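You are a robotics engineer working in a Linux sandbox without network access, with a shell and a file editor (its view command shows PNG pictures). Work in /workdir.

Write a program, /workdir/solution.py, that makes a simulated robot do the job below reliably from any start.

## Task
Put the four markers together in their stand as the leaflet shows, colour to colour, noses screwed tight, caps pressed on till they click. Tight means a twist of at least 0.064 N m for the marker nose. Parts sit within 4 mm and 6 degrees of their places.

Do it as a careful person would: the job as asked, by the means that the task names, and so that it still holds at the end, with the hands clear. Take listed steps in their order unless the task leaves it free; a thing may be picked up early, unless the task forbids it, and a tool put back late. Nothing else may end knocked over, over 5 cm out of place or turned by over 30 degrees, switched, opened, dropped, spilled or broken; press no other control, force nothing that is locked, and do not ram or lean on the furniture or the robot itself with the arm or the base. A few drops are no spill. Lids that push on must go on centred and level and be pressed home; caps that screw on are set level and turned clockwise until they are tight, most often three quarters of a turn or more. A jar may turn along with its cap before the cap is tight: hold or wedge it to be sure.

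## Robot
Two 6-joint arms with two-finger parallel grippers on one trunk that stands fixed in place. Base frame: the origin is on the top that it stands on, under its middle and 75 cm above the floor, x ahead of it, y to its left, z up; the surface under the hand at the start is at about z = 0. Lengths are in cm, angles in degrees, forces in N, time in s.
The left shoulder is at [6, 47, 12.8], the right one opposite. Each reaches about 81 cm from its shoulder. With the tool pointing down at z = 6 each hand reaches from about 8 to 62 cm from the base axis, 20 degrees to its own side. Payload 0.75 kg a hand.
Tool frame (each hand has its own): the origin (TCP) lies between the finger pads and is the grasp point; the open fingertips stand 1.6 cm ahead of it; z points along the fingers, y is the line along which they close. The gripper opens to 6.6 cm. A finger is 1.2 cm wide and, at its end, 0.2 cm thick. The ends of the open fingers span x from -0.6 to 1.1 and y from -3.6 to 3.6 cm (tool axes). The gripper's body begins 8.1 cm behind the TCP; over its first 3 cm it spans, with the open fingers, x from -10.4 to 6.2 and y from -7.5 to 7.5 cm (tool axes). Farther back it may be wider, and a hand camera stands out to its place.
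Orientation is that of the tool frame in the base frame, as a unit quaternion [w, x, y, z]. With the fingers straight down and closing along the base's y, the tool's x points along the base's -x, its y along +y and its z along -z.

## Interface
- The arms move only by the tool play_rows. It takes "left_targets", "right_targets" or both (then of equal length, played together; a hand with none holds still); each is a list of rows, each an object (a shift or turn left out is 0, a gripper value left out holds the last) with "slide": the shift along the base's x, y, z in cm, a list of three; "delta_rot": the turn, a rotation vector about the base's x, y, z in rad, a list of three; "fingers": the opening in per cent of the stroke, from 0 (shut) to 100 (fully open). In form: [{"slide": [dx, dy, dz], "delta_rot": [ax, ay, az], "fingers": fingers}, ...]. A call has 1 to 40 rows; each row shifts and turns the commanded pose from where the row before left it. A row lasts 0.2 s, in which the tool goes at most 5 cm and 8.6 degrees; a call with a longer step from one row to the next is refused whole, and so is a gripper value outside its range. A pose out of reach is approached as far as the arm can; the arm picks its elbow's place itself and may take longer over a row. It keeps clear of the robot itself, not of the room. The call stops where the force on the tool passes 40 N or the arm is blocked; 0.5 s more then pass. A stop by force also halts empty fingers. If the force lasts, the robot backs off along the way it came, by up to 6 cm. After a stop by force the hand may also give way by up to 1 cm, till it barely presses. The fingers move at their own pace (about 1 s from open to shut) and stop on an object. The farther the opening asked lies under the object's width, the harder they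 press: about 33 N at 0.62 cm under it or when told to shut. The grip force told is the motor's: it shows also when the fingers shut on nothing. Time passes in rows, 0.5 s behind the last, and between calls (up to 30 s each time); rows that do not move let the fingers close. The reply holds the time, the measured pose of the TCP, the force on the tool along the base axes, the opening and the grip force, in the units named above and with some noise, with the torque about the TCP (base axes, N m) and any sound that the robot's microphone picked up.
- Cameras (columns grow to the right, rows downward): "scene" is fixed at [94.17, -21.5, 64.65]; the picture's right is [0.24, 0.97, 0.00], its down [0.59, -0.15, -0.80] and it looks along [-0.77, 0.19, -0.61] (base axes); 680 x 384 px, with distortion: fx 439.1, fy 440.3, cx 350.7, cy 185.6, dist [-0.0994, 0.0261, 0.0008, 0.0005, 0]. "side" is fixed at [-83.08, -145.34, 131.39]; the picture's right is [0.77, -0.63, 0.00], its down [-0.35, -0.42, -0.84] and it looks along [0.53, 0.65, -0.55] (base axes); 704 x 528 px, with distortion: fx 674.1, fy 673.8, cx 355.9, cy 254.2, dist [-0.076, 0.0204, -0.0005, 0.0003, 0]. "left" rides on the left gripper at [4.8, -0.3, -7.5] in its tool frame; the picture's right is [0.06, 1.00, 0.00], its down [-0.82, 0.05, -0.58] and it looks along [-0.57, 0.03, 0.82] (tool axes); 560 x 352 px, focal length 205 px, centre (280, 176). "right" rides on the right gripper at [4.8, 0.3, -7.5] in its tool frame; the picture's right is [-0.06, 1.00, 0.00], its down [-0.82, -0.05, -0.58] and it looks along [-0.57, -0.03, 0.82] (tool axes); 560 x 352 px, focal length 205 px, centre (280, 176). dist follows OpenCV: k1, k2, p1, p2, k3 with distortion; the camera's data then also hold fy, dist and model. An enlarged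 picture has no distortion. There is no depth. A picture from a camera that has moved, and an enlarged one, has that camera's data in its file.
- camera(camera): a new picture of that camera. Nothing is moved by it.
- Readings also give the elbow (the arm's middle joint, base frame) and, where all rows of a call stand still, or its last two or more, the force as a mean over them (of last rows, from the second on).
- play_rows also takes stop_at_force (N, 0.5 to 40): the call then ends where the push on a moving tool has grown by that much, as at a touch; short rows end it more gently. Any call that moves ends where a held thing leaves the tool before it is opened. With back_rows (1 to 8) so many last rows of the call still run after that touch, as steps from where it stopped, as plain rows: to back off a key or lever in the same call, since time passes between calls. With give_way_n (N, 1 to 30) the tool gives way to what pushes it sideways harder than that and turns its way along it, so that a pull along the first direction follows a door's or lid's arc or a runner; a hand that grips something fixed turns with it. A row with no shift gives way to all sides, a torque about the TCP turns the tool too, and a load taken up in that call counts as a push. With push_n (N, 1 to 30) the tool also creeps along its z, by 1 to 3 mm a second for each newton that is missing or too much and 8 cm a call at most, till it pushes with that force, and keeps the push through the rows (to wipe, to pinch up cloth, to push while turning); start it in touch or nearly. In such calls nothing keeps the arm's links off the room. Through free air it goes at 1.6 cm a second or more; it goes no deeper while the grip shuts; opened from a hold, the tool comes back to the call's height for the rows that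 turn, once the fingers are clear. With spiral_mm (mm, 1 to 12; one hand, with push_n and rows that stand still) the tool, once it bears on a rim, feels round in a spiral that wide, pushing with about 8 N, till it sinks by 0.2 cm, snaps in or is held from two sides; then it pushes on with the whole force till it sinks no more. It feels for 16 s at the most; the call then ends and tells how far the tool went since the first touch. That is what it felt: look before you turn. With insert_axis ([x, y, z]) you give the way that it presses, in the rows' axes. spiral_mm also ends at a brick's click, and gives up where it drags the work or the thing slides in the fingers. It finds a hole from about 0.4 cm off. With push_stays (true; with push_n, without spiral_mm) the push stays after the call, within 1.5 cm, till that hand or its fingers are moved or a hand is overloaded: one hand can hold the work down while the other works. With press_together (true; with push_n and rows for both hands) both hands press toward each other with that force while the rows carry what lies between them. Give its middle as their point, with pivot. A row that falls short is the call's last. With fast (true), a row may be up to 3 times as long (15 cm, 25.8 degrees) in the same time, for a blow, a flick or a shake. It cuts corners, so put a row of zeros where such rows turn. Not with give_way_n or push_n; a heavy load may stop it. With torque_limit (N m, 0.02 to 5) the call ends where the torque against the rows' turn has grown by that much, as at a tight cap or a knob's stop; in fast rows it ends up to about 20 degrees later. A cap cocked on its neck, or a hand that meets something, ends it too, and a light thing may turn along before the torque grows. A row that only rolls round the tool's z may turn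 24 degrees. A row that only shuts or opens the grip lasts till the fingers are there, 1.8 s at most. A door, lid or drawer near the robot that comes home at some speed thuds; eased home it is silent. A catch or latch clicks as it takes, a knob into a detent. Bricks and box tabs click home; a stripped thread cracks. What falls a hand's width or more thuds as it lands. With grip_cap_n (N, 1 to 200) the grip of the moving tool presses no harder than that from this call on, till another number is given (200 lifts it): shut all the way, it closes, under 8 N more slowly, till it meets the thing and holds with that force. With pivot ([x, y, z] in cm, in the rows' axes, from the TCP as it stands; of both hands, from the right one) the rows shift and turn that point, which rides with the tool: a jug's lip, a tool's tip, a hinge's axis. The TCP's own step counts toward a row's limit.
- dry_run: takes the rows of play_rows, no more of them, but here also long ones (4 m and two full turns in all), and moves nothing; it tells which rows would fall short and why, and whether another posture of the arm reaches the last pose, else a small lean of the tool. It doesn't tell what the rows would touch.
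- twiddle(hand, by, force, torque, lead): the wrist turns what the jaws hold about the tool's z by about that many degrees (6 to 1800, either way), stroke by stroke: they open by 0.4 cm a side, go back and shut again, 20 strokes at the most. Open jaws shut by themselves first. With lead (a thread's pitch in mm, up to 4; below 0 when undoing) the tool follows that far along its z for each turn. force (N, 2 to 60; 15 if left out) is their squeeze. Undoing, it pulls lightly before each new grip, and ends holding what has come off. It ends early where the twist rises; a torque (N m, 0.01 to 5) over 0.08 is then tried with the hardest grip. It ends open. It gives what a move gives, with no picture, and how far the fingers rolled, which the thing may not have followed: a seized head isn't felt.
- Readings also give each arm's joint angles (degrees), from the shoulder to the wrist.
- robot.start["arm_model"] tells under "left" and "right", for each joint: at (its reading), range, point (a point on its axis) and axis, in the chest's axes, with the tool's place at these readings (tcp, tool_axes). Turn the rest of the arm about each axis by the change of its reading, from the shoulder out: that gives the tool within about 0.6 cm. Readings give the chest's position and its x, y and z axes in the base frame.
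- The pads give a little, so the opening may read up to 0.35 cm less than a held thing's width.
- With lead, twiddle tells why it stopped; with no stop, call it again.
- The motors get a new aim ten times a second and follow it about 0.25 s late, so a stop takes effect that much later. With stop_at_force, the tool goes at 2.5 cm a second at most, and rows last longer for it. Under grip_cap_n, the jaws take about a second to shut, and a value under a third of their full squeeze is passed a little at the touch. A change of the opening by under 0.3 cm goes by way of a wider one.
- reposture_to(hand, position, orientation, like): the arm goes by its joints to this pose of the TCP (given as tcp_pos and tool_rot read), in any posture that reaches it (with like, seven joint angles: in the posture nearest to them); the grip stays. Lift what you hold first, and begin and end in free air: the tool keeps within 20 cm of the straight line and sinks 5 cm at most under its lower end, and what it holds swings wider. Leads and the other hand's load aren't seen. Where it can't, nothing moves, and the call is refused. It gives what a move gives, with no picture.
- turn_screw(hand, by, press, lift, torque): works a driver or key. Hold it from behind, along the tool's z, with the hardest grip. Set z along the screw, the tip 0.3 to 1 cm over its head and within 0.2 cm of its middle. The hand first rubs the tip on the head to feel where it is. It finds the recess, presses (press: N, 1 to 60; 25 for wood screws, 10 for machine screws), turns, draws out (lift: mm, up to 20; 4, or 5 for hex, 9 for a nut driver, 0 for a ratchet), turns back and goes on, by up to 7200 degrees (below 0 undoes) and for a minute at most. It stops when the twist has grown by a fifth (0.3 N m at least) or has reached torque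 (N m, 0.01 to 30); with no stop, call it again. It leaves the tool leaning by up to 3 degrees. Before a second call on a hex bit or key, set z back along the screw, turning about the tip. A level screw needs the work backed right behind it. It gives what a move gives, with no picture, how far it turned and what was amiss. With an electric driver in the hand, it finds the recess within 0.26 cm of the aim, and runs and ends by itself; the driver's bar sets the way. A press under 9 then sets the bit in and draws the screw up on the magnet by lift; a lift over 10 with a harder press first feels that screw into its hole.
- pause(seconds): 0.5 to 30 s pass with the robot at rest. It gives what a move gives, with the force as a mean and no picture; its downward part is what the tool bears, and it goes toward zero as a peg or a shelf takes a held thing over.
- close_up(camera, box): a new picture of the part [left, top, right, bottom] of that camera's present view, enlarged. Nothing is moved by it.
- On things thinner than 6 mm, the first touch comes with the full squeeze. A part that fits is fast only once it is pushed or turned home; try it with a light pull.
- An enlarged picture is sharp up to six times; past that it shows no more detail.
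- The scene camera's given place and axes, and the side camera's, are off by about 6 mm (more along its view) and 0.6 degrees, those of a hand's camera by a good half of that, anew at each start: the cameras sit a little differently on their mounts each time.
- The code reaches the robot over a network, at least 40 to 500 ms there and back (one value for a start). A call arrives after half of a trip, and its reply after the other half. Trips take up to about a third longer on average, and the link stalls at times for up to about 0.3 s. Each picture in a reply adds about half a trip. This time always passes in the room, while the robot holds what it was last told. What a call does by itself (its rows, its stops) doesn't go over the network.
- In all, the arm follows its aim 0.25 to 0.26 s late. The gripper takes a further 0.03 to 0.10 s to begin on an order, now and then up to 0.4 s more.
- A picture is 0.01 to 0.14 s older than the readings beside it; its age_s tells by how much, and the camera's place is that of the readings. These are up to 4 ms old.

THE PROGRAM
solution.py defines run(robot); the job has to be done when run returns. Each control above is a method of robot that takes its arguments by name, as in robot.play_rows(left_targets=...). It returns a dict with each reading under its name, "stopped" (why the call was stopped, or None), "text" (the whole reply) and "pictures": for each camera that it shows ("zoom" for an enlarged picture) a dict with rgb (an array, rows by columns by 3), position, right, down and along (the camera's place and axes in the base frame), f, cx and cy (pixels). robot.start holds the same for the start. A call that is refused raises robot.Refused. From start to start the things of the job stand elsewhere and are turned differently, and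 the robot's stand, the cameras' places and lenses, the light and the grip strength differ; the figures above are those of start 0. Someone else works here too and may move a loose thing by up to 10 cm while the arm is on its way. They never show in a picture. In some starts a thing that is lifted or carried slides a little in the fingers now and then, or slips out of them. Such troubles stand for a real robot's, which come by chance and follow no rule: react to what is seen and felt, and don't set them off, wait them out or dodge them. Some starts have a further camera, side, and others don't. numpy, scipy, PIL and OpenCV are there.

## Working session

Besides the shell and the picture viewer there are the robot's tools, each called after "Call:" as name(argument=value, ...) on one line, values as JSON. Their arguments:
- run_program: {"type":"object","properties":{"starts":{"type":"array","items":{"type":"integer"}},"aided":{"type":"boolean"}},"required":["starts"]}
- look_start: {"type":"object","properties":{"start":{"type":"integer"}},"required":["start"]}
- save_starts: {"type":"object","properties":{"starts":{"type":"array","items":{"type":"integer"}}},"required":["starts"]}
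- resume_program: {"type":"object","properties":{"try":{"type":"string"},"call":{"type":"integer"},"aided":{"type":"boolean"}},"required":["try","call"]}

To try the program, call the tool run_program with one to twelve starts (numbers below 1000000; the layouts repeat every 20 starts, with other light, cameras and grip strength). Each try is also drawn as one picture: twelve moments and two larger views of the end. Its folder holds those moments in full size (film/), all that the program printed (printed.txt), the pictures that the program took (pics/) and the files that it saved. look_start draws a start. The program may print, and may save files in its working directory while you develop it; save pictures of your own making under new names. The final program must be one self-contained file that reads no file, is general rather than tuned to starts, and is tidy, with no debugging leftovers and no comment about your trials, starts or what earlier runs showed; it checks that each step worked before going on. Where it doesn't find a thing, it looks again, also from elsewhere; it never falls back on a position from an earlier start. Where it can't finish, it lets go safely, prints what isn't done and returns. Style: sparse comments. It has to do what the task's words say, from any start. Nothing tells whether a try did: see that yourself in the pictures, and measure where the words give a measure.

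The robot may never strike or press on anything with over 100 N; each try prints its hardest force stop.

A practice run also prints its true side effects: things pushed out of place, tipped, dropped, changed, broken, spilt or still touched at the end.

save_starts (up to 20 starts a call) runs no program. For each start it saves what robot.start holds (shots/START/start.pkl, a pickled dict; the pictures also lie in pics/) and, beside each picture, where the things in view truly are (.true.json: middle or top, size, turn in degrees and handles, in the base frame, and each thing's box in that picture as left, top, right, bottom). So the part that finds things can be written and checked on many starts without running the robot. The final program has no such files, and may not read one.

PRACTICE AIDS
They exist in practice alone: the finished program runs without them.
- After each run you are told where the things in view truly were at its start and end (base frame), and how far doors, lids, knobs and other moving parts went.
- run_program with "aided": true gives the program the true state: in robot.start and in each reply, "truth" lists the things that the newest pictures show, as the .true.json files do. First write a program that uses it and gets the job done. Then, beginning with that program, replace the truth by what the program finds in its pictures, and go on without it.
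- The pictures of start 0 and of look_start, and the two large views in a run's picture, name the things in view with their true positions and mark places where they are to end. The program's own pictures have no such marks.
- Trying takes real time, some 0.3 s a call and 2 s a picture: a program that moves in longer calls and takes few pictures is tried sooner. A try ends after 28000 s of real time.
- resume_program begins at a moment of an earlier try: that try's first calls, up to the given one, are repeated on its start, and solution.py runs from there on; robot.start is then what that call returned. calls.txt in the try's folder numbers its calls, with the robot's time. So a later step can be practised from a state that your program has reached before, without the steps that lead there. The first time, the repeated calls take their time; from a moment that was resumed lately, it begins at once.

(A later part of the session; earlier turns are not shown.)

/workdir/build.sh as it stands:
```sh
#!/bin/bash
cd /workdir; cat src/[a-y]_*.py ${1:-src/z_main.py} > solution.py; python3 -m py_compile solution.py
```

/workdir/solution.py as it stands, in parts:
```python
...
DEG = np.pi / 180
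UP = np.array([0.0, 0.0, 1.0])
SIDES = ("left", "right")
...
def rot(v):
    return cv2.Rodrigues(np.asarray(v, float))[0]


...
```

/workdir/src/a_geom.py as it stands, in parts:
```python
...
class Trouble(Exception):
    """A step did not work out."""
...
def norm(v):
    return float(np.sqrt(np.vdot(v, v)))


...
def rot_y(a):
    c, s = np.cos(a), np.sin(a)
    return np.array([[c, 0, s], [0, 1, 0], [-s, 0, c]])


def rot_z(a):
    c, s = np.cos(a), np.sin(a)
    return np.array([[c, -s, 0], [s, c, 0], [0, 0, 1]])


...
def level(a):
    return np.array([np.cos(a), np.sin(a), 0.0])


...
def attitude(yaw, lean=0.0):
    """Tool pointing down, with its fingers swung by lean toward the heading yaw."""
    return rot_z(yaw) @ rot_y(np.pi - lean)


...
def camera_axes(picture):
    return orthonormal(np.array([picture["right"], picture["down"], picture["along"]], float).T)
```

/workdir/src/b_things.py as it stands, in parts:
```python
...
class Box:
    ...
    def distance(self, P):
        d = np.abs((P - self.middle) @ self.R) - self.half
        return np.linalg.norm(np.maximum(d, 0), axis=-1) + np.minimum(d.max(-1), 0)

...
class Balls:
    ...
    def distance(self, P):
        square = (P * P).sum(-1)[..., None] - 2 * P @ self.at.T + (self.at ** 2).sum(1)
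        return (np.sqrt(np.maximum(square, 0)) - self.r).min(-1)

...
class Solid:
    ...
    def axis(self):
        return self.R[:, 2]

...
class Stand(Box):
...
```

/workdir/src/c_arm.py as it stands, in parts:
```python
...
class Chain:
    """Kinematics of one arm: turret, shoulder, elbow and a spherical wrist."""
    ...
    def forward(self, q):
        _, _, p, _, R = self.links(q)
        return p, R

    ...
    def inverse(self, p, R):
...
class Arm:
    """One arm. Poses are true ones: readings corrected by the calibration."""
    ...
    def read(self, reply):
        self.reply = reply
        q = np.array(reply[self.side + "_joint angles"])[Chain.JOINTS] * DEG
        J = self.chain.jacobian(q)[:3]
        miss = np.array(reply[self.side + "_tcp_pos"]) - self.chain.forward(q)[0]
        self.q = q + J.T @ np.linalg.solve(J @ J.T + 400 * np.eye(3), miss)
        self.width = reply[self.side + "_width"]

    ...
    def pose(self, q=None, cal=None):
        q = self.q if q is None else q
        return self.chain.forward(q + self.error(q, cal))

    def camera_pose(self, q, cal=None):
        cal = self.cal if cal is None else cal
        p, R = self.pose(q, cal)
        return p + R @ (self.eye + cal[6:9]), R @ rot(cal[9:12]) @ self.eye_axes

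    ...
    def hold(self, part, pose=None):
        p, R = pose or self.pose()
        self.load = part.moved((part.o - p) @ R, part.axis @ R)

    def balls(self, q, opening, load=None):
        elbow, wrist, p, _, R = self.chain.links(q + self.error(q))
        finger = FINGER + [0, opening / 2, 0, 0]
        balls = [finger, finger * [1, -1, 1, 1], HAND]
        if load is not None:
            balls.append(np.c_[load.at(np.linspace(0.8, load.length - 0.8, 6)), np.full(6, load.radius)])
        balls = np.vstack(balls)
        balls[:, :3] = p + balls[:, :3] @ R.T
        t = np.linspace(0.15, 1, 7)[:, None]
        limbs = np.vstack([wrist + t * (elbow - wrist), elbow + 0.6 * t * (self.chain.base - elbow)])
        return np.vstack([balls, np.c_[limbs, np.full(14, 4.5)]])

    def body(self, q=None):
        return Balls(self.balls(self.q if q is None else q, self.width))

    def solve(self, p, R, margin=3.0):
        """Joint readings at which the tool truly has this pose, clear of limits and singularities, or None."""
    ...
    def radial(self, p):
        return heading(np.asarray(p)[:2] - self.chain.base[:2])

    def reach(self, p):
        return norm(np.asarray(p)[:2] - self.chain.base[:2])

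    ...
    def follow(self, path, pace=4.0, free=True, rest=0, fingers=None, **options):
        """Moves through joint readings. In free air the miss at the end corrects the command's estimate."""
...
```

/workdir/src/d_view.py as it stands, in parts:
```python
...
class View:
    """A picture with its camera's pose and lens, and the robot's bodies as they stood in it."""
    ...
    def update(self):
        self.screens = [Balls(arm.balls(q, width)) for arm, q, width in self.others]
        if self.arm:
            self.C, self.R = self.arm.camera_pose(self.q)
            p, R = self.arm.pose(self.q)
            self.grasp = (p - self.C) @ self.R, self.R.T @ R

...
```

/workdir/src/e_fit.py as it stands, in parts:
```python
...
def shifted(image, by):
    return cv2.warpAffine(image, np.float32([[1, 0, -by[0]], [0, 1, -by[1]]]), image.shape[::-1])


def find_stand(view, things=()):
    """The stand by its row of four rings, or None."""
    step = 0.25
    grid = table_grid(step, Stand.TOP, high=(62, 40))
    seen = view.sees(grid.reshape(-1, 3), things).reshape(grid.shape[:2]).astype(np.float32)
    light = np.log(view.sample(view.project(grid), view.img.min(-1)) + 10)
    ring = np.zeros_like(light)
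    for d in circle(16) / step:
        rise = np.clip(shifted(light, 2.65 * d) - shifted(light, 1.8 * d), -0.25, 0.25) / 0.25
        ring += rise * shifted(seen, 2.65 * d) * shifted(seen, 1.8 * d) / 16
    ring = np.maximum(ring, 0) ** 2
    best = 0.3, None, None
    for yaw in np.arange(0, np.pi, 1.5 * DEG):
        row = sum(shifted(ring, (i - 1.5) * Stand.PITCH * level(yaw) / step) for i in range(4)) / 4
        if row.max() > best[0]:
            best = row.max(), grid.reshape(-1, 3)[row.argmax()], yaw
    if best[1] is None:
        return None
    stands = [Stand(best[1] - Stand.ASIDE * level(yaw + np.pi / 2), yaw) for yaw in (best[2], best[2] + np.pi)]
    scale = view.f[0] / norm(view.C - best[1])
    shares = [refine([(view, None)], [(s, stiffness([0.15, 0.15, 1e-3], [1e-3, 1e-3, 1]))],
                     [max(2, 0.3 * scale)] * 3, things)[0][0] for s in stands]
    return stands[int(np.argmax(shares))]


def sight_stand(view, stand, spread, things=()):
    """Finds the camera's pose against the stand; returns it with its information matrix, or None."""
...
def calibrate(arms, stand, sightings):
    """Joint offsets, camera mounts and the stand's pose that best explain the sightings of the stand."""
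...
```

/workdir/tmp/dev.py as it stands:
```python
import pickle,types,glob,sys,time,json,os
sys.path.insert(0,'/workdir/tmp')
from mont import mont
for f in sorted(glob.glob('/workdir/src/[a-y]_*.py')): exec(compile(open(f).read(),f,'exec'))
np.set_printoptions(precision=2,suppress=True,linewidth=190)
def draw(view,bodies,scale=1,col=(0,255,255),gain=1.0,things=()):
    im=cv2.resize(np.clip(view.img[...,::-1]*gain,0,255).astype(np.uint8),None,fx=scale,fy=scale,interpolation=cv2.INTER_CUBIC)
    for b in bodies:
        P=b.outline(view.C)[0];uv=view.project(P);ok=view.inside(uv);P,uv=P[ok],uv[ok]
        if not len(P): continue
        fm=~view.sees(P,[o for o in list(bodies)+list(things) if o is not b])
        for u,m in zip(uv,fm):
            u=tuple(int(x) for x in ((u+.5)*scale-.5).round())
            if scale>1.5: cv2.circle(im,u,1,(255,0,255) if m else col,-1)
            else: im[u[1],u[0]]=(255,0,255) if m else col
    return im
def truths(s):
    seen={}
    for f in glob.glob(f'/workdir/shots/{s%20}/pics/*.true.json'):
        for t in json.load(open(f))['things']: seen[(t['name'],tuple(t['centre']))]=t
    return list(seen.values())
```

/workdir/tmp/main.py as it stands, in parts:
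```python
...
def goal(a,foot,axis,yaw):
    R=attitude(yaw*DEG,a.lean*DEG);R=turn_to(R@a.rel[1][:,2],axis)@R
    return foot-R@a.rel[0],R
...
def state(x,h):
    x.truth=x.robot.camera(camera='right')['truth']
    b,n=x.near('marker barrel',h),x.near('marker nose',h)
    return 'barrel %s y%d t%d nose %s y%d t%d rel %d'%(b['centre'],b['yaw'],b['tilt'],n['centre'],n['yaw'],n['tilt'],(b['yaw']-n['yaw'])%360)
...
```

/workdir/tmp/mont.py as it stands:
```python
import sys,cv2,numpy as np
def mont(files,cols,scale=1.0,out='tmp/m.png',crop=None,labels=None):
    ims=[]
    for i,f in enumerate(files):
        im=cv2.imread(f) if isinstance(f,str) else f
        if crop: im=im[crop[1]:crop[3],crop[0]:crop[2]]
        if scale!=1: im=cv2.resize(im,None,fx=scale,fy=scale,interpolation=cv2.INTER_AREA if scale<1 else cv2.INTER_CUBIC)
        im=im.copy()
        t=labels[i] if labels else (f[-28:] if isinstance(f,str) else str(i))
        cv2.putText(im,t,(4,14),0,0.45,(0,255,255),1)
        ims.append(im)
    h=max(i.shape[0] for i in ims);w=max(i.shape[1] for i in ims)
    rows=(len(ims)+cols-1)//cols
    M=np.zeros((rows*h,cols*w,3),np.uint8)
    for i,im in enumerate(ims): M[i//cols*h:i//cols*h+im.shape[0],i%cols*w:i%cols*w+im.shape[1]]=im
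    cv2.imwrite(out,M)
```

```bash
cd /workdir; python3 - <<'E'
s=open('src/e_fit.py').read()
s=s.replace('''    ring = np.maximum(ring, 0) ** 2
    best = 0.3, None, None
    for yaw in np.arange(0, np.pi, 1.5 * DEG):
        row = sum(shifted(ring, (i - 1.5) * Stand.PITCH * level(yaw) / step) for i in range(4)) / 4
''','''    best = 0.5, None, None
    for yaw in np.arange(0, np.pi, 1.5 * DEG):
        four = np.array([shifted(ring, (i - 1.5) * Stand.PITCH * level(yaw) / step) for i in range(4)])
        row = 0.7 * four.min(0) + 0.3 * four.mean(0)
''')
open('src/e_fit.py','w').write(s)
s=open('src/c_arm.py').read()
s=s.replace("elbow + 0.6 * t *","elbow + 0.5 * t *")
open('src/c_arm.py','w').write(s)
E
cat > src/h_room.py <<'E'


# ---------------------------------------------------------------- moving about the room

def easel_at(foot, yaw, width):
    """The leaflet's easel, from the middle of its lower edge."""
    R = rot_z(yaw) @ rot_y(EASEL_SLOPE)
    return Box(np.r_[foot[:2], 0] + R @ [1.5, 0, EASEL_HEIGHT / 2], R, [1.5, width / 2, EASEL_HEIGHT / 2])


EASEL_SLOPE, EASEL_HEIGHT = 15 * DEG, 32


class Room:
    def __init__(self, robot):
        self.robot = robot
        self.arms = {side: Arm(robot, side) for side in SIDES}
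        self.random = np.random.default_rng(0)
        self.stand = None
        self.parts = {}
        self.easel = easel_at([46, 0], 0, 90)
        self.furniture = [Box([30, 0, 0], np.eye(3), [20, 45, 12])]

    def partner(self, arm):
        return self.arms[SIDES[arm.side == "left"]]

    def things(self, skip=()):
        every = FIXTURES + self.furniture + [self.easel, self.stand] + list(self.parts.values())
        return [thing for thing in every if thing is not None and thing not in skip]

    def clearance(self, arm, path, opening, things, load=None):
        """For each of the joint readings: the least distance from the arm to the table and the things."""
        balls = np.array([arm.balls(q, opening, load) for q in path])
        room = balls[..., 2]
        for thing in things:
            room = np.minimum(room, thing.distance(balls[..., :3]) - (3 if isinstance(thing, Balls) else 0))
        return (room - balls[..., 3]).min(1)

    def route(self, arm, goal, opening, margin=2.5):
        """Joint readings to pass on the way to the goal, or None."""
        things = self.things() + [self.partner(arm).body()]
        start = arm.q
        ends = self.clearance(arm, [start, goal], opening, things, arm.load)
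        if ends[1] < 0:
            return None
        places = [arm.pose(q)[0] for q in (start, goal)]

        def free(a, b):
            path = np.linspace(a, b, int(np.abs((b - a) * [70, 70, 55, 25, 25, 12]).sum() / 3.5) + 2)
            at = np.array([arm.chain.forward(q + arm.cal[:6])[0] for q in path])
            need = [end + 0.2 * np.linalg.norm(at - place, axis=1) - 0.15 for end, place in zip(ends, places)]
            return np.all(self.clearance(arm, path, opening, things, arm.load) > np.minimum(np.min(need, 0), margin))

        def raised(q, by):
            p, R = arm.pose(q)
            up = arm.solve(p + UP * by, R)
            return up if up is not None and np.abs(up - q).max() < 1 else q - np.array([0, by / arm.reach(p), 0, 0, 0, 0])

        def detours():
            for a, b in sorted(itertools.product((0, 5, 10, 17), repeat=2), key=sum):
                yield [raised(start, a)] * (a > 0) + [raised(goal, b)] * (b > 0)
            for _ in range(60):
                where = arm.chain.base + level(arm.radial(places[0]) + self.random.uniform(-0.7, 0.7)) * self.random.uniform(22, 40)
                high = arm.solve([*where[:2], self.random.uniform(26, 34)], attitude(arm.radial(where), self.random.uniform(0, 0.8)))
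                if high is not None:
                    high[5] = self.random.choice([start[5], goal[5], high[5]])
                    a, b = self.random.choice([0, 5, 10], 2)
                    yield [raised(start, a)] * int(a > 0) + [high] + [raised(goal, b)] * int(b > 0)

        for via in detours():
            path = [start] + via + [goal]
            if all(free(a, b) for a, b in zip(path, path[1:])):
                return path[1:]
        return None

    def go(self, arm, goal, opening=None, ask_way=True):
        """Takes the arm to the joint readings, first sending the other arm home if that is in the way."""
        width = max(arm.width, opening or 0)
        path = self.route(arm, goal, width)
        if path is None and ask_way:
            self.park(self.partner(arm), ask_way=False)
            path = self.route(arm, goal, width)
        if path is None:
            raise Trouble("no free way for the %s arm" % arm.side)
        if not arm.follow([q for via in path for q in (via, via)], fingers=opening):
            raise Trouble("the %s arm was stopped: %s" % (arm.side, arm.stopped))

    def park(self, arm, ask_way=True):
        s = arm.chain.sign
        self.go(arm, arm.solve([25, -46 * s, 27], attitude(20 * DEG * s, 10 * DEG)), None if arm.load else 6.6, ask_way)

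    def look(self, camera, at=None, span=None):
        """A picture; with at, one enlarged to show about span cm around that point."""
        arm, start = self.arms.get(camera), self.robot.start["pictures"][camera]
        if at is not None:
            C, R = arm.camera_pose(arm.q) if arm else (np.array(start["position"]), camera_axes(start))
            seen = (at - C) @ R
            size = np.array(start["rgb"].shape[1::-1])
            half = size / 2 * np.clip(start["f"] * span / max(seen[2], 1) / size[1], 1 / 6, 1)
            if half[0] < 0.45 * size[0]:
                middle = np.clip(seen[:2] / max(seen[2], 1) * start["f"] + [start["cx"], start["cy"]], half, size - half)
                reply = self.robot.close_up(camera=camera, box=[int(v) for v in np.r_[middle - half, middle + half]])
                return View(reply["pictures"]["zoom"], self.arms, camera)
        return View(self.robot.camera(camera=camera)["pictures"][camera], self.arms, camera)
E
cat > exp/log.py <<'E'
import pickle, time
np.set_printoptions(precision=2, suppress=True, linewidth=190)
class Spy:
    """Dev only: records pictures with the arms' state."""
    def __init__(s, robot): s.r=robot; s.start=robot.start; s.Refused=robot.Refused; s.log=[]; s.job=None; s.clock=0; s.truth=robot.start.get('truth')
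    def play_rows(s, **k):
        r=s.r.play_rows(**k); s.clock=r['clock']; return r
    def __getattr__(s, n): return getattr(s.r, n)
    def keep(s, r, cam, name):
        j=s.job; s.truth=r.get('truth')
        p=dict(r['pictures'][name]); p['rgb']=cv2.imencode('.png',p['rgb'])[1]
        st=j.stand
        s.log.append(dict(cam=cam,pic=p,clock=s.clock,truth=s.truth,tag=getattr(j,'tag',''),
            arms={k:dict(q=a.q.copy(),width=a.width,cal=a.cal.copy(),load=a.load and (a.load.kind,a.load.colour,a.load.o.copy(),a.load.axis.copy())) for k,a in j.arms.items()},
            stand=st and (st.o.copy(),st.R.copy()),parts={k:(v.o.copy(),v.axis.copy()) for k,v in j.parts.items()},
            boxes=[(b.middle,b.R,b.half) for b in [j.easel]+j.furniture]))
        return r
    def camera(s, camera): return s.keep(s.r.camera(camera=camera), camera, camera)
    def close_up(s, camera, box): return s.keep(s.r.close_up(camera=camera, box=box), camera, 'zoom')
    def save(s): pickle.dump((s.start,s.log),open('log.pkl','wb'))
E
cat > exp/s1.py <<'E'
def run(robot):
    spy=Spy(robot);j=spy.job=Room(spy)
    try:
        for a in j.arms.values(): j.park(a)
        v=j.look('scene',np.array([33,-4,0.]),85)
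        w=j.look('scene')
        j.stand=st=find_stand(v,FIXTURES) or find_stand(w,FIXTURES)
        print('stand',st and st.o)
        V=[]
        for a in j.arms.values():
            s=a.chain.sign;rad=a.radial(st.o)
            P=[((x,-y*s,z),yaw*s*DEG,lean*DEG) for x,y,z,yaw,lean in ((30,40,25,75,15),(40,24,26,10,15),(28,27,26,-5,10),(17,22,27,10,10))]
            for dy,r,z in((-60,-7,19),(0,-10,17),(60,-7,19)):
                p=st.o+level(rad)*min(r,46-a.reach(st.o))-level(rad+dy*s*DEG)*2;p[2]=z
                P.append((p,rad+dy*s*DEG,0))
            for p,yaw,lean in P:
                q=a.solve(p,attitude(yaw,lean))
                try: j.go(a,q);V.append(j.look(a.side))
                except Exception as e: print('skip',a.side,p,q is None,e)
            j.park(a)
        for spread in(8,1):
            S=[sight_stand(v,st,spread) for v in V];S=[x for x in S if x]
            r=calibrate(j.arms,st,S)
            for v in V:v.update()
        print('cal',len(S),np.round(r,1),st.o,time.process_time())
    finally: spy.save()
E
cat exp/log.py exp/s1.py > tmp/main.py; ./build.sh tmp/main.py
cat > tmp/fake.py <<'E'
# kinematic stand-in for checking motions offline
from dev import *
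class Fake:
    class Refused(Exception): pass
    def __init__(s,n):
        s.start=pickle.load(open(f'/workdir/shots/{n}/start.pkl','rb'));s.ch={k:Chain(s.start,k) for k in SIDES}
        s.q={k:np.array(s.start[k+'_joint angles'])[Chain.JOINTS]*DEG for k in SIDES};s.w={k:6.6 for k in SIDES};s.clock=0;s.hold={k:0 for k in SIDES}
    def play_rows(s,**k):
        side='left' if 'left_targets' in k else 'right';p,R=s.ch[side].forward(s.q[side])
        for r in k[side+'_targets']:
            assert norm(r.get('slide',[0]))<=5 and norm(r.get('delta_rot',[0]))<=24*DEG
            p=p+r.get('slide',0);R=rot(r.get('delta_rot',[0,0,0]))@R;s.clock+=.2
            if 'fingers' in r: s.w[side]=max(r['fingers']*.066,s.hold[side])
            q=s.ch[side].inverse(p,R);assert q is not None;s.q[side]=q
        s.clock+=.8;o=dict(stopped=None,text='',clock=s.clock)
        for d in SIDES:
            o[d+'_joint angles']=np.insert(s.q[d],2,0)/DEG;o[d+'_tcp_pos']=s.ch[d].forward(s.q[d])[0];o[d+'_width']=s.w[d]
        return o
E
cat > tmp/t14.py <<'E'
from fake import *
for n in range(20):
    f=Fake(n);j=Room(f);t0=time.time()
    t=[t for t in truths(n) if 'stand' in t['name']][0];j.stand=st=Stand(t['centre'],t['yaw']*DEG)
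    for a in j.arms.values(): j.park(a)
    for a in j.arms.values():
            s=a.chain.sign;rad=a.radial(st.o)
            P=[((x,-y*s,z),yaw*s*DEG,lean*DEG) for x,y,z,yaw,lean in ((30,40,25,75,15),(40,24,26,10,15),(28,27,26,-5,10),(17,22,27,10,10))]
            for dy,r,z in((-60,-7,19),(0,-10,17),(60,-7,19)):
                p=st.o+level(rad)*min(r,46-a.reach(st.o))-level(rad+dy*s*DEG)*2;p[2]=z
                P.append((p,rad+dy*s*DEG,0))
            for p,yaw,lean in P:
                q=a.solve(p,attitude(yaw,lean))
                try: j.go(a,q)
                except Exception as e: print('skip',a.side,p,q is None,e)
            j.park(a)
    print(n,f.clock,time.time()-t0)
E
cd tmp; python3 t14.py
```

```text
0 45.20000000000006 0.907738447189331
1 44.80000000000006 0.8765301704406738
2 44.80000000000006 0.6011128425598145
3 45.20000000000006 0.5698411464691162
4 45.20000000000006 0.9200496673583984
5 45.20000000000005 1.0135931968688965
6 45.400000000000055 0.8174972534179688
7 44.60000000000005 0.8852574825286865
8 45.20000000000005 0.7714517116546631
9 44.400000000000055 0.8783547878265381
10 44.20000000000005 0.8009352684020996
11 44.800000000000054 0.9624218940734863
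12 44.400000000000055 1.3737235069274902
13 45.40000000000006 0.8896677494049072
14 45.00000000000007 0.6862235069274902
15 44.80000000000006 0.8949689865112305
16 45.000000000000064 0.5683691501617432
17 44.400000000000055 0.5261309146881104
18 45.00000000000006 0.5689821243286133
19 44.80000000000006 0.6043636798858643
```

Call:
run_program(starts=[100,101,103,104,106,108,110,112,114,117,118,119], aided=true)

```text
start 100: the program ran to its end; ended at 49 s after 34 calls; force stops 0; side effects: none; picture: runs/017_start100/film.png
truly, at the start (base frame, cm): marker stand middle [27.9, 2.9, 1.9], turned -94.0 degrees; marker barrel middle [36.9, 29.0, 5.6], turned -90.0 degrees; ink cartridge middle [31.1, 22.0, 6.1], turned -90.0 degrees; marker barrel middle [25.3, 29.0, 5.6], turned -90.0 degrees; ink cartridge middle [42.7, 22.0, 6.1], turned -90.0 degrees; marker barrel middle [42.7, 29.0, 5.6], turned -90.0 degrees; ink cartridge middle [25.3, 22.0, 6.1], turned -90.0 degrees; marker barrel middle [31.1, 29.0, 5.6], turned -90.0 degrees; ink cartridge middle [36.9, 22.0, 6.1], turned -90.0 degrees; marker nose middle [20.1, -22.7, 3.0], turned -129.0 degrees; nib cap middle [18.1, -8.6, 2.0], turned -71.0 degrees; marker nose middle [19.5, 8.6, 3.0], turned 70.0 degrees; nib cap middle [41.3, -35.6, 2.0], turned -1.0 degrees; marker nose middle [46.6, -9.1, 3.0], turned -130.0 degrees; nib cap middle [14.2, -26.1, 2.0], turned -147.0 degrees; marker nose middle [29.4, -20.0, 3.8], turned -81.0 degrees
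truly, at the end (base frame, cm): marker stand middle [27.9, 2.9, 1.9], turned -94.0 degrees; marker barrel middle [36.9, 29.0, 5.6], turned -90.0 degrees; ink cartridge middle [31.1, 22.0, 6.1], turned -90.0 degrees; marker barrel middle [25.3, 29.0, 5.6], turned -90.0 degrees; ink cartridge middle [42.7, 22.0, 6.1], turned -90.0 degrees; marker barrel middle [42.7, 29.0, 5.6], turned -90.0 degrees; ink cartridge middle [25.3, 22.0, 6.1], turned -90.0 degrees; marker barrel middle [31.1, 29.0, 5.6], turned -90.0 degrees; ink cartridge middle [36.9, 22.0, 6.1], turned -90.0 degrees; marker nose middle [20.1, -22.7, 3.0], turned -129.0 degrees; nib cap middle [18.1, -8.6, 2.0], turned -71.0 degrees; marker nose middle [19.5, 8.6, 3.0], turned 70.0 degrees; nib cap middle [41.3, -35.6, 2.0], turned -1.0 degrees; marker nose middle [46.6, -9.1, 3.0], turned -130.0 degrees; nib cap middle [14.2, -26.1, 2.0], turned -147.0 degrees; marker nose middle [29.4, -20.0, 3.8], turned -81.0 degrees
stand [27.68  2.67  3.7 ]
cal 12 [3.  2.1 0.8 0.7 2.  1.7 1.9 1.6 1.8 1.7 3.5 2.1] [27.52  2.94  3.7 ] 10.379910967

start 101: the program ran to its end; ended at 53 s after 34 calls; force stops 0; side effects: none; picture: runs/017_start101/film.png
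truly, at the start (base frame, cm): marker stand middle [23.8, 2.1, 1.9], turned -27.0 degrees; marker barrel middle [36.9, 24.0, 5.6], turned -90.0 degrees; ink cartridge middle [31.1, 17.0, 6.1], turned -90.0 degrees; marker barrel middle [25.3, 24.0, 5.6], turned -90.0 degrees; ink cartridge middle [42.7, 17.0, 6.1], turned -90.0 degrees; marker barrel middle [42.7, 24.0, 5.6], turned -90.0 degrees; ink cartridge middle [25.3, 17.0, 6.1], turned -90.0 degrees; marker barrel middle [31.1, 24.0, 5.6], turned -90.0 degrees; ink cartridge middle [36.9, 17.0, 6.1], turned -90.0 degrees; marker nose middle [45.2, -42.6, 1.1], turned 42.0 degrees; nib cap middle [38.0, -32.8, 2.8], turned 147.0 degrees; marker nose middle [23.3, -36.1, 3.0], turned 81.0 degrees; nib cap middle [36.7, -13.2, 2.0], turned 171.0 degrees; marker nose middle [53.4, -27.8, 3.0], turned -34.0 degrees; nib cap middle [45.2, 2.4, 2.0], turned -44.0 degrees; marker nose middle [32.4, -13.7, 3.0], turned -88.0 degrees
truly, at the end (base frame, cm): marker stand middle [23.8, 2.1, 1.9], turned -27.0 degrees; marker barrel middle [36.9, 24.0, 5.6], turned -90.0 degrees; ink cartridge middle [31.1, 17.0, 6.1], turned -90.0 degrees; marker barrel middle [25.3, 24.0, 5.6], turned -90.0 degrees; ink cartridge middle [42.7, 17.0, 6.1], turned -90.0 degrees; marker barrel middle [42.7, 24.0, 5.6], turned -90.0 degrees; ink cartridge middle [25.3, 17.0, 6.1], turned -90.0 degrees; marker barrel middle [31.1, 24.0, 5.6], turned -90.0 degrees; ink cartridge middle [36.9, 17.0, 6.1], turned -90.0 degrees; marker nose middle [45.2, -42.6, 1.1], turned 42.0 degrees; nib cap middle [38.0, -32.8, 2.8], turned 147.0 degrees; marker nose middle [23.3, -36.1, 3.0], turned 81.0 degrees; nib cap middle [36.7, -13.2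, 2.0], turned 171.0 degrees; marker nose middle [53.4, -27.8, 3.0], turned -34.0 degrees; nib cap middle [45.2, 2.4, 2.0], turned -44.0 degrees; marker nose middle [32.4, -13.7, 3.0], turned -88.0 degrees
stand [23.89  1.64  3.7 ]
cal 11 [3.9 2.4 1.  1.7 1.9 1.5 1.3 3.2 1.  2.8 2. ] [23.49  2.44  3.7 ] 10.705039105

start 103: the program ran to its end; ended at 53 s after 34 calls; force stops 0; side effects: none; picture: runs/017_start103/film.png
truly, at the start (base frame, cm): marker stand middle [24.0, 5.8, 1.9], turned 144.0 degrees; marker barrel middle [41.9, 34.0, 5.6], turned -90.0 degrees; ink cartridge middle [36.1, 27.0, 6.1], turned -90.0 degrees; marker barrel middle [30.3, 34.0, 5.6], turned -90.0 degrees; ink cartridge middle [47.7, 27.0, 6.1], turned -90.0 degrees; marker barrel middle [47.7, 34.0, 5.6], turned -90.0 degrees; ink cartridge middle [30.3, 27.0, 6.1], turned -90.0 degrees; marker barrel middle [36.1, 34.0, 5.6], turned -90.0 degrees; ink cartridge middle [41.9, 27.0, 6.1], turned -90.0 degrees; marker nose middle [34.6, -34.8, 3.0], turned -121.0 degrees; nib cap middle [42.7, 1.7, 2.0], turned -142.0 degrees; marker nose middle [45.1, -6.7, 3.0], turned 167.0 degrees; nib cap middle [25.0, -6.0, 1.1], turned -98.0 degrees; marker nose middle [21.7, -19.7, 3.0], turned -130.0 degrees; nib cap middle [48.2, -0.6, 2.0], turned 63.0 degrees; marker nose middle [58.5, -21.2, 3.0], turned -82.0 degrees
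truly, at the end (base frame, cm): marker stand middle [24.0, 5.8, 1.9], turned 144.0 degrees; marker barrel middle [41.9, 34.0, 5.6], turned -90.0 degrees; ink cartridge middle [36.1, 27.0, 6.1], turned -90.0 degrees; marker barrel middle [30.3, 34.0, 5.6], turned -90.0 degrees; ink cartridge middle [47.7, 27.0, 6.1], turned -90.0 degrees; marker barrel middle [47.7, 34.0, 5.6], turned -90.0 degrees; ink cartridge middle [30.3, 27.0, 6.1], turned -90.0 degrees; marker barrel middle [36.1, 34.0, 5.6], turned -90.0 degrees; ink cartridge middle [41.9, 27.0, 6.1], turned -90.0 degrees; marker nose middle [34.6, -34.8, 3.0], turned -121.0 degrees; nib cap middle [42.7, 1.7, 2.0], turned -142.0 degrees; marker nose middle [45.1, -6.7, 3.0], turned 167.0 degrees; nib cap middle [25.0, -6.0, 1.1], turned -98.0 degrees; marker nose middle [21.7, -19.7, 3.0], turned -130.0 degrees; nib cap middle [48.2, -0.6, 2.0], turned 63.0 degrees; marker nose middle [58.5, -21.2, 3.0], turned -82.0 degrees
stand [24.56  5.1   3.7 ]
cal 11 [1.6 2.  2.2 2.7 2.2 0.6 2.6 1.8 1.3 3.5 4.4] [23.45  5.76  3.7 ] 9.044193134

start 104: the program ran to its end; ended at 49 s after 34 calls; force stops 0; side effects: none; picture: runs/017_start104/film.png
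truly, at the start (base frame, cm): marker stand middle [35.4, 0.3, 1.9], turned 0.0 degrees; marker barrel middle [41.0, 34.1, 5.6], turned -89.0 degrees; ink cartridge middle [35.3, 27.0, 6.1], turned -89.0 degrees; marker barrel middle [29.4, 34.0, 5.6], turned -89.0 degrees; ink cartridge middle [46.9, 27.1, 6.1], turned -89.0 degrees; marker barrel middle [46.8, 34.1, 5.6], turned -89.0 degrees; ink cartridge middle [29.5, 27.0, 6.1], turned -89.0 degrees; marker barrel middle [35.2, 34.0, 5.6], turned -89.0 degrees; ink cartridge middle [41.1, 27.1, 6.1], turned -89.0 degrees; marker nose middle [38.5, -33.7, 3.0], turned 175.0 degrees; nib cap middle [38.7, -8.2, 2.0], turned -170.0 degrees; marker nose middle [46.1, 13.2, 3.0], turned 52.0 degrees; nib cap middle [31.8, -21.8, 2.8], turned -104.0 degrees; marker nose middle [18.0, -19.0, 1.1], turned 46.0 degrees; nib cap middle [46.5, -32.7, 2.0], turned -171.0 degrees; marker nose middle [29.5, -8.2, 3.0], turned 165.0 degrees
truly, at the end (base frame, cm): marker stand middle [35.4, 0.3, 1.9], turned 0.0 degrees; marker barrel middle [41.0, 34.1, 5.6], turned -89.0 degrees; ink cartridge middle [35.3, 27.0, 6.1], turned -89.0 degrees; marker barrel middle [29.4, 34.0, 5.6], turned -89.0 degrees; ink cartridge middle [46.9, 27.1, 6.1], turned -89.0 degrees; marker barrel middle [46.8, 34.1, 5.6], turned -89.0 degrees; ink cartridge middle [29.5, 27.0, 6.1], turned -89.0 degrees; marker barrel middle [35.2, 34.0, 5.6], turned -89.0 degrees; ink cartridge middle [41.1, 27.1, 6.1], turned -89.0 degrees; marker nose middle [38.5, -33.7, 3.0], turned 175.0 degrees; nib cap middle [38.7, -8.2, 2.0], turned -170.0 degrees; marker nose middle [46.1, 13.2, 3.0], turned 52.0 degrees; nib cap middle [31.8, -21.8, 2.8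], turned -104.0 degrees; marker nose middle [18.0, -19.0, 1.1], turned 46.0 degrees; nib cap middle [46.5, -32.7, 2.0], turned -171.0 degrees; marker nose middle [29.5, -8.2, 3.0], turned 165.0 degrees
stand [35.68 -0.24  3.7 ]
cal 14 [2.2 2.2 1.8 2.  4.7 2.  3.3 1.8 2.3 1.9 2.9 2.9 2.7 4.7] [35.64  0.27  3.7 ] 9.642198078

start 106: the program ran to its end; ended at 54 s after 34 calls; force stops 0; side effects: none; picture: runs/017_start106/film.png
truly, at the start (base frame, cm): marker stand middle [23.3, -3.9, 1.9], turned -96.0 degrees; marker barrel middle [31.9, 24.0, 5.6], turned -90.0 degrees; ink cartridge middle [26.1, 17.0, 6.1], turned -90.0 degrees; marker barrel middle [20.3, 24.0, 5.6], turned -90.0 degrees; ink cartridge middle [37.7, 17.0, 6.1], turned -90.0 degrees; marker barrel middle [37.7, 24.0, 5.6], turned -90.0 degrees; ink cartridge middle [20.3, 17.0, 6.1], turned -90.0 degrees; marker barrel middle [26.1, 24.0, 5.6], turned -90.0 degrees; ink cartridge middle [31.9, 17.0, 6.1], turned -90.0 degrees; marker nose middle [41.8, -13.8, 3.0], turned 173.0 degrees; nib cap middle [48.3, -36.6, 2.0], turned 0.0 degrees; marker nose middle [13.2, -7.9, 3.0], turned 14.0 degrees; nib cap middle [43.2, -6.5, 2.0], turned -45.0 degrees; marker nose middle [29.8, -40.5, 1.1], turned -8.0 degrees; nib cap middle [45.1, -27.9, 2.0], turned -146.0 degrees; marker nose middle [33.1, -11.9, 3.0], turned -113.0 degrees
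truly, at the end (base frame, cm): marker stand middle [23.3, -3.9, 1.9], turned -96.0 degrees; marker barrel middle [31.9, 24.0, 5.6], turned -90.0 degrees; ink cartridge middle [26.1, 17.0, 6.1], turned -90.0 degrees; marker barrel middle [20.3, 24.0, 5.6], turned -90.0 degrees; ink cartridge middle [37.7, 17.0, 6.1], turned -90.0 degrees; marker barrel middle [37.7, 24.0, 5.6], turned -90.0 degrees; ink cartridge middle [20.3, 17.0, 6.1], turned -90.0 degrees; marker barrel middle [26.1, 24.0, 5.6], turned -90.0 degrees; ink cartridge middle [31.9, 17.0, 6.1], turned -90.0 degrees; marker nose middle [41.8, -13.8, 3.0], turned 173.0 degrees; nib cap middle [48.3, -36.6, 2.0], turned 0.0 degrees; marker nose middle [13.2, -7.9, 3.0], turned 14.0 degrees; nib cap middle [43.2, -6.5, 2.0], turned -45.0 degrees; marker nose middle [29.8, -40.5, 1.1], turned -8.0 degrees; nib cap middle [45.1, -27.9, 2.0], turned -146.0 degrees; marker nose middle [33.1, -11.9, 3.0], turned -113.0 degrees
stand [23.99 -4.77  3.7 ]
cal 10 [2.  1.6 1.3 2.1 1.7 0.9 1.3 0.7 1.9 3.9] [23.25 -3.93  3.7 ] 8.835921114

start 108: the program ran to its end; ended at 53 s after 34 calls; force stops 0; side effects: none; picture: runs/017_start108/film.png
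truly, at the start (base frame, cm): marker stand middle [22.2, -3.0, 1.9], turned 35.0 degrees; marker barrel middle [41.9, 24.0, 5.6], turned -90.0 degrees; ink cartridge middle [36.1, 17.0, 6.1], turned -90.0 degrees; marker barrel middle [30.3, 24.0, 5.6], turned -90.0 degrees; ink cartridge middle [47.7, 17.0, 6.1], turned -90.0 degrees; marker barrel middle [47.7, 24.0, 5.6], turned -90.0 degrees; ink cartridge middle [30.3, 17.0, 6.1], turned -90.0 degrees; marker barrel middle [36.1, 24.0, 5.6], turned -90.0 degrees; ink cartridge middle [41.9, 17.0, 6.1], turned -90.0 degrees; marker nose middle [45.3, 0.7, 3.0], turned 71.0 degrees; nib cap middle [32.2, -35.0, 1.1], turned 177.0 degrees; marker nose middle [51.6, 5.6, 3.0], turned -63.0 degrees; nib cap middle [50.4, -10.6, 2.0], turned 63.0 degrees; marker nose middle [46.1, -29.1, 3.8], turned 35.0 degrees; nib cap middle [25.3, -39.7, 2.0], turned 77.0 degrees; marker nose middle [23.0, -19.7, 3.0], turned -110.0 degrees
truly, at the end (base frame, cm): marker stand middle [22.2, -3.0, 1.9], turned 35.0 degrees; marker barrel middle [41.9, 24.0, 5.6], turned -90.0 degrees; ink cartridge middle [36.1, 17.0, 6.1], turned -90.0 degrees; marker barrel middle [30.3, 24.0, 5.6], turned -90.0 degrees; ink cartridge middle [47.7, 17.0, 6.1], turned -90.0 degrees; marker barrel middle [47.7, 24.0, 5.6], turned -90.0 degrees; ink cartridge middle [30.3, 17.0, 6.1], turned -90.0 degrees; marker barrel middle [36.1, 24.0, 5.6], turned -90.0 degrees; ink cartridge middle [41.9, 17.0, 6.1], turned -90.0 degrees; marker nose middle [45.3, 0.7, 3.0], turned 71.0 degrees; nib cap middle [32.2, -35.0, 1.1], turned 177.0 degrees; marker nose middle [51.6, 5.6, 3.0], turned -63.0 degrees; nib cap middle [50.4, -10.6, 2.0],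 turned 63.0 degrees; marker nose middle [46.1, -29.1, 3.8], turned 35.0 degrees; nib cap middle [25.3, -39.7, 2.0], turned 77.0 degrees; marker nose middle [23.0, -19.7, 3.0], turned -110.0 degrees
stand [21.75 -3.88  3.7 ]
cal 10 [1.  1.5 1.  2.  1.6 2.2 3.9 2.7 4.7 4.5] [21.96 -3.11  3.7 ] 9.579421455

start 110: the program ran to its end; ended at 46 s after 34 calls; force stops 0; side effects: none; picture: runs/017_start110/film.png
truly, at the start (base frame, cm): marker stand middle [33.7, -10.5, 1.9], turned 1.0 degrees; marker barrel middle [41.9, 24.0, 5.6], turned -90.0 degrees; ink cartridge middle [36.1, 17.0, 6.1], turned -90.0 degrees; marker barrel middle [30.3, 24.0, 5.6], turned -90.0 degrees; ink cartridge middle [47.7, 17.0, 6.1], turned -90.0 degrees; marker barrel middle [47.7, 24.0, 5.6], turned -90.0 degrees; ink cartridge middle [30.3, 17.0, 6.1], turned -90.0 degrees; marker barrel middle [36.1, 24.0, 5.6], turned -90.0 degrees; ink cartridge middle [41.9, 17.0, 6.1], turned -90.0 degrees; marker nose middle [49.3, 8.4, 3.0], turned 29.0 degrees; nib cap middle [56.9, -28.2, 2.0], turned -177.0 degrees; marker nose middle [45.1, -18.2, 3.0], turned -4.0 degrees; nib cap middle [25.4, -18.3, 2.0], turned 41.0 degrees; marker nose middle [43.2, 8.7, 3.0], turned 142.0 degrees; nib cap middle [42.8, -39.9, 2.0], turned -55.0 degrees; marker nose middle [48.9, 0.3, 3.0], turned 95.0 degrees
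truly, at the end (base frame, cm): marker stand middle [33.7, -10.5, 1.9], turned 1.0 degrees; marker barrel middle [41.9, 24.0, 5.6], turned -90.0 degrees; ink cartridge middle [36.1, 17.0, 6.1], turned -90.0 degrees; marker barrel middle [30.3, 24.0, 5.6], turned -90.0 degrees; ink cartridge middle [47.7, 17.0, 6.1], turned -90.0 degrees; marker barrel middle [47.7, 24.0, 5.6], turned -90.0 degrees; ink cartridge middle [30.3, 17.0, 6.1], turned -90.0 degrees; marker barrel middle [36.1, 24.0, 5.6], turned -90.0 degrees; ink cartridge middle [41.9, 17.0, 6.1], turned -90.0 degrees; marker nose middle [49.3, 8.4, 3.0], turned 29.0 degrees; nib cap middle [56.9, -28.2, 2.0], turned -177.0 degrees; marker nose middle [45.1, -18.2, 3.0], turned -4.0 degrees; nib cap middle [25.4, -18.3, 2.0], turned 41.0 degrees; marker nose middle [43.2, 8.7, 3.0], turned 142.0 degrees; nib cap middle [42.8, -39.9, 2.0], turned -55.0 degrees; marker nose middle [48.9, 0.3, 3.0], turned 95.0 degrees
stand [ 33.24 -10.94   3.7 ]
cal 11 [1.  1.8 1.2 2.1 1.7 1.7 1.6 2.7 4.4 2.2 3. ] [ 33.57 -10.58   3.7 ] 10.665622478

start 112: the program ran to its end; ended at 52 s after 34 calls; force stops 0; side effects: none; picture: runs/017_start112/film.png
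truly, at the start (base frame, cm): marker stand middle [32.7, 7.6, 1.9], turned 101.0 degrees; marker barrel middle [41.3, 34.1, 5.6], turned -90.0 degrees; ink cartridge middle [35.5, 27.0, 6.1], turned -90.0 degrees; marker barrel middle [29.7, 34.0, 5.6], turned -90.0 degrees; ink cartridge middle [47.1, 27.1, 6.1], turned -90.0 degrees; marker barrel middle [47.1, 34.1, 5.6], turned -90.0 degrees; ink cartridge middle [29.7, 27.0, 6.1], turned -90.0 degrees; marker barrel middle [35.5, 34.0, 5.6], turned -90.0 degrees; ink cartridge middle [41.3, 27.1, 6.1], turned -90.0 degrees; marker nose middle [49.4, 0.7, 3.0], turned 114.0 degrees; nib cap middle [52.2, -30.4, 2.0], turned -172.0 degrees; marker nose middle [18.5, 1.0, 3.0], turned 77.0 degrees; nib cap middle [48.9, -25.6, 2.0], turned 98.0 degrees; marker nose middle [43.0, -0.4, 3.0], turned 114.0 degrees; nib cap middle [22.9, -20.9, 2.0], turned -81.0 degrees; marker nose middle [34.1, -33.5, 3.0], turned -78.0 degrees
truly, at the end (base frame, cm): marker stand middle [32.7, 7.6, 1.9], turned 101.0 degrees; marker barrel middle [41.3, 34.1, 5.6], turned -90.0 degrees; ink cartridge middle [35.5, 27.0, 6.1], turned -90.0 degrees; marker barrel middle [29.7, 34.0, 5.6], turned -90.0 degrees; ink cartridge middle [47.1, 27.1, 6.1], turned -90.0 degrees; marker barrel middle [47.1, 34.1, 5.6], turned -90.0 degrees; ink cartridge middle [29.7, 27.0, 6.1], turned -90.0 degrees; marker barrel middle [35.5, 34.0, 5.6], turned -90.0 degrees; ink cartridge middle [41.3, 27.1, 6.1], turned -90.0 degrees; marker nose middle [49.4, 0.7, 3.0], turned 114.0 degrees; nib cap middle [52.2, -30.4, 2.0], turned -172.0 degrees; marker nose middle [18.5, 1.0, 3.0], turned 77.0 degrees; nib cap middle [48.9, -25.6, 2.0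], turned 98.0 degrees; marker nose middle [43.0, -0.4, 3.0], turned 114.0 degrees; nib cap middle [22.9, -20.9, 2.0], turned -81.0 degrees; marker nose middle [34.1, -33.5, 3.0], turned -78.0 degrees
stand [32.7   8.48  3.7 ]
cal 11 [0.8 1.9 1.3 1.  2.  1.5 1.4 2.3 1.  2.4 1.2] [32.44  7.69  3.7 ] 9.227596268

start 114: the program ran to its end; ended at 55 s after 34 calls; force stops 0; side effects: none; picture: runs/017_start114/film.png
truly, at the start (base frame, cm): marker stand middle [20.7, 13.7, 1.9], turned -165.0 degrees; marker barrel middle [36.9, 34.0, 5.6], turned -90.0 degrees; ink cartridge middle [31.1, 27.0, 6.1], turned -90.0 degrees; marker barrel middle [25.3, 34.0, 5.6], turned -90.0 degrees; ink cartridge middle [42.7, 27.0, 6.1], turned -90.0 degrees; marker barrel middle [42.7, 34.0, 5.6], turned -90.0 degrees; ink cartridge middle [25.3, 27.0, 6.1], turned -90.0 degrees; marker barrel middle [31.1, 34.0, 5.6], turned -90.0 degrees; ink cartridge middle [36.9, 27.0, 6.1], turned -90.0 degrees; marker nose middle [16.1, -13.5, 1.1], turned -127.0 degrees; nib cap middle [29.8, -2.0, 2.0], turned -167.0 degrees; marker nose middle [45.0, 12.6, 3.0], turned 9.0 degrees; nib cap middle [45.2, 4.4, 2.0], turned 156.0 degrees; marker nose middle [49.6, -32.0, 3.0], turned 50.0 degrees; nib cap middle [20.2, -24.8, 1.1], turned -32.0 degrees; marker nose middle [23.9, 0.5, 3.0], turned -77.0 degrees
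truly, at the end (base frame, cm): marker stand middle [20.7, 13.7, 1.9], turned -165.0 degrees; marker barrel middle [36.9, 34.0, 5.6], turned -90.0 degrees; ink cartridge middle [31.1, 27.0, 6.1], turned -90.0 degrees; marker barrel middle [25.3, 34.0, 5.6], turned -90.0 degrees; ink cartridge middle [42.7, 27.0, 6.1], turned -90.0 degrees; marker barrel middle [42.7, 34.0, 5.6], turned -90.0 degrees; ink cartridge middle [25.3, 27.0, 6.1], turned -90.0 degrees; marker barrel middle [31.1, 34.0, 5.6], turned -90.0 degrees; ink cartridge middle [36.9, 27.0, 6.1], turned -90.0 degrees; marker nose middle [16.1, -13.5, 1.1], turned -127.0 degrees; nib cap middle [29.8, -2.0, 2.0], turned -167.0 degrees; marker nose middle [45.0, 12.6, 3.0], turned 9.0 degrees; nib cap middle [45.2, 4.4, 2.0], turned 156.0 degrees; marker nose middle [49.6, -32.0, 3.0], turned 50.0 degrees; nib cap middle [20.2, -24.8, 1.1], turned -32.0 degrees; marker nose middle [23.9, 0.5, 3.0], turned -77.0 degrees
stand [20.16 13.32  3.7 ]
cal 11 [4.6 1.8 1.9 2.7 2.9 1.9 3.2 1.7 2.9 2.5 1.5] [20.22 13.42  3.7 ] 9.95089643

start 117: the program ran to its end; ended at 57 s after 34 calls; force stops 0; side effects: none; picture: runs/017_start117/film.png
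truly, at the start (base frame, cm): marker stand middle [28.6, -4.5, 1.9], turned 160.0 degrees; marker barrel middle [41.9, 24.0, 5.6], turned -90.0 degrees; ink cartridge middle [36.1, 17.0, 6.1], turned -90.0 degrees; marker barrel middle [30.3, 24.0, 5.6], turned -90.0 degrees; ink cartridge middle [47.7, 17.0, 6.1], turned -90.0 degrees; marker barrel middle [47.7, 24.0, 5.6], turned -90.0 degrees; ink cartridge middle [30.3, 17.0, 6.1], turned -90.0 degrees; marker barrel middle [36.1, 24.0, 5.6], turned -90.0 degrees; ink cartridge middle [41.9, 17.0, 6.1], turned -90.0 degrees; marker nose middle [39.0, 7.1, 3.0], turned -10.0 degrees; nib cap middle [56.8, -32.2, 2.0], turned 124.0 degrees; marker nose middle [22.6, -28.5, 3.0], turned -8.0 degrees; nib cap middle [26.5, -23.3, 2.8], turned 67.0 degrees; marker nose middle [39.5, -19.4, 3.8], turned 21.0 degrees; nib cap middle [52.6, -24.4, 1.2], turned 102.0 degrees; marker nose middle [46.8, -10.0, 3.0], turned 165.0 degrees
truly, at the end (base frame, cm): marker stand middle [28.6, -4.5, 1.9], turned 160.0 degrees; marker barrel middle [41.9, 24.0, 5.6], turned -90.0 degrees; ink cartridge middle [36.1, 17.0, 6.1], turned -90.0 degrees; marker barrel middle [30.3, 24.0, 5.6], turned -90.0 degrees; ink cartridge middle [47.7, 17.0, 6.1], turned -90.0 degrees; marker barrel middle [47.7, 24.0, 5.6], turned -90.0 degrees; ink cartridge middle [30.3, 17.0, 6.1], turned -90.0 degrees; marker barrel middle [36.1, 24.0, 5.6], turned -90.0 degrees; ink cartridge middle [41.9, 17.0, 6.1], turned -90.0 degrees; marker nose middle [39.0, 7.1, 3.0], turned -10.0 degrees; nib cap middle [56.8, -32.2, 2.0], turned 124.0 degrees; marker nose middle [22.6, -28.5, 3.0], turned -8.0 degrees; nib cap middle [26.5, -23.3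, 2.8], turned 67.0 degrees; marker nose middle [39.5, -19.4, 3.8], turned 21.0 degrees; nib cap middle [52.6, -24.4, 1.2], turned 102.0 degrees; marker nose middle [46.8, -10.0, 3.0], turned 165.0 degrees
stand [30.17 -3.05  3.7 ]
cal 11 [1.6 2.  2.  2.  2.3 1.9 1.9 2.3 2.8 1.9 3.5] [29.01 -4.64  3.7 ] 10.757832212

start 118: the program ran to its end; ended at 48 s after 34 calls; force stops 0; side effects: none; picture: runs/017_start118/film.png
truly, at the start (base frame, cm): marker stand middle [26.1, 1.4, 1.9], turned -174.0 degrees; marker barrel middle [31.9, 29.0, 5.6], turned -90.0 degrees; ink cartridge middle [26.1, 22.0, 6.1], turned -90.0 degrees; marker barrel middle [20.3, 29.0, 5.6], turned -90.0 degrees; ink cartridge middle [37.7, 22.0, 6.1], turned -90.0 degrees; marker barrel middle [37.7, 29.0, 5.6], turned -90.0 degrees; ink cartridge middle [20.3, 22.0, 6.1], turned -90.0 degrees; marker barrel middle [26.1, 29.0, 5.6], turned -90.0 degrees; ink cartridge middle [31.9, 22.0, 6.1], turned -90.0 degrees; marker nose middle [13.3, -20.7, 3.0], turned -175.0 degrees; nib cap middle [35.8, -23.1, 2.8], turned -19.0 degrees; marker nose middle [38.9, -16.1, 3.8], turned -112.0 degrees; nib cap middle [20.4, -15.4, 2.8], turned -25.0 degrees; marker nose middle [38.4, 12.3, 3.0], turned 14.0 degrees; nib cap middle [18.6, -31.0, 1.1], turned -178.0 degrees; marker nose middle [30.2, -10.1, 3.0], turned 56.0 degrees
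truly, at the end (base frame, cm): marker stand middle [26.1, 1.4, 1.9], turned -174.0 degrees; marker barrel middle [31.9, 29.0, 5.6], turned -90.0 degrees; ink cartridge middle [26.1, 22.0, 6.1], turned -90.0 degrees; marker barrel middle [20.3, 29.0, 5.6], turned -90.0 degrees; ink cartridge middle [37.7, 22.0, 6.1], turned -90.0 degrees; marker barrel middle [37.7, 29.0, 5.6], turned -90.0 degrees; ink cartridge middle [20.3, 22.0, 6.1], turned -90.0 degrees; marker barrel middle [26.1, 29.0, 5.6], turned -90.0 degrees; ink cartridge middle [31.9, 22.0, 6.1], turned -90.0 degrees; marker nose middle [13.3, -20.7, 3.0], turned -175.0 degrees; nib cap middle [35.8, -23.1, 2.8], turned -19.0 degrees; marker nose middle [38.9, -16.1, 3.8], turned -112.0 degrees; nib cap middle [20.4, -15.4, 2.8], turned -25.0 degrees; marker nose middle [38.4, 12.3, 3.0], turned 14.0 degrees; nib cap middle [18.6, -31.0, 1.1], turned -178.0 degrees; marker nose middle [30.2, -10.1, 3.0], turned 56.0 degrees
stand [25.51  1.35  3.7 ]
cal 12 [1.1 0.5 1.  1.7 2.  0.9 1.9 1.7 1.3 2.1 0.7 1.4] [26.08  1.44  3.7 ] 10.426084329

start 119: the program ran to its end; ended at 48 s after 34 calls; force stops 0; side effects: none; picture: runs/017_start119/film.png
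truly, at the start (base frame, cm): marker stand middle [24.5, 1.4, 1.9], turned -95.0 degrees; marker barrel middle [32.4, 28.8, 5.6], turned -91.0 degrees; ink cartridge middle [26.4, 22.0, 6.1], turned -91.0 degrees; marker barrel middle [20.8, 29.1, 5.6], turned -91.0 degrees; ink cartridge middle [38.0, 21.7, 6.1], turned -91.0 degrees; marker barrel middle [38.2, 28.7, 5.6], turned -91.0 degrees; ink cartridge middle [20.6, 22.1, 6.1], turned -91.0 degrees; marker barrel middle [26.6, 29.0, 5.6], turned -91.0 degrees; ink cartridge middle [32.2, 21.8, 6.1], turned -91.0 degrees; marker nose middle [29.5, -40.6, 3.0], turned -80.0 degrees; nib cap middle [15.8, -9.9, 2.0], turned 93.0 degrees; marker nose middle [33.5, -32.9, 3.0], turned 166.0 degrees; nib cap middle [39.9, 9.7, 2.0], turned -175.0 degrees; marker nose middle [33.5, -1.5, 3.0], turned 71.0 degrees; nib cap middle [36.5, 14.6, 2.0], turned 164.0 degrees; marker nose middle [14.7, 7.9, 3.0], turned 3.0 degrees
truly, at the end (base frame, cm): marker stand middle [24.5, 1.4, 1.9], turned -95.0 degrees; marker barrel middle [32.4, 28.8, 5.6], turned -91.0 degrees; ink cartridge middle [26.4, 22.0, 6.1], turned -91.0 degrees; marker barrel middle [20.8, 29.1, 5.6], turned -91.0 degrees; ink cartridge middle [38.0, 21.7, 6.1], turned -91.0 degrees; marker barrel middle [38.2, 28.7, 5.6], turned -91.0 degrees; ink cartridge middle [20.6, 22.1, 6.1], turned -91.0 degrees; marker barrel middle [26.6, 29.0, 5.6], turned -91.0 degrees; ink cartridge middle [32.2, 21.8, 6.1], turned -91.0 degrees; marker nose middle [29.5, -40.6, 3.0], turned -80.0 degrees; nib cap middle [15.8, -9.9, 2.0], turned 93.0 degrees; marker nose middle [33.5, -32.9, 3.0], turned 166.0 degrees; nib cap middle [39.9, 9.7, 2.0], turned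 -175.0 degrees; marker nose middle [33.5, -1.5, 3.0], turned 71.0 degrees; nib cap middle [36.5, 14.6, 2.0], turned 164.0 degrees; marker nose middle [14.7, 7.9, 3.0], turned 3.0 degrees
stand [23.04  0.58  3.7 ]
cal 10 [5.2 2.3 3.3 2.7 2.5 4.3 4.9 2.4 3.1 1.7] [24.25  1.15  3.7 ] 8.344165585
```

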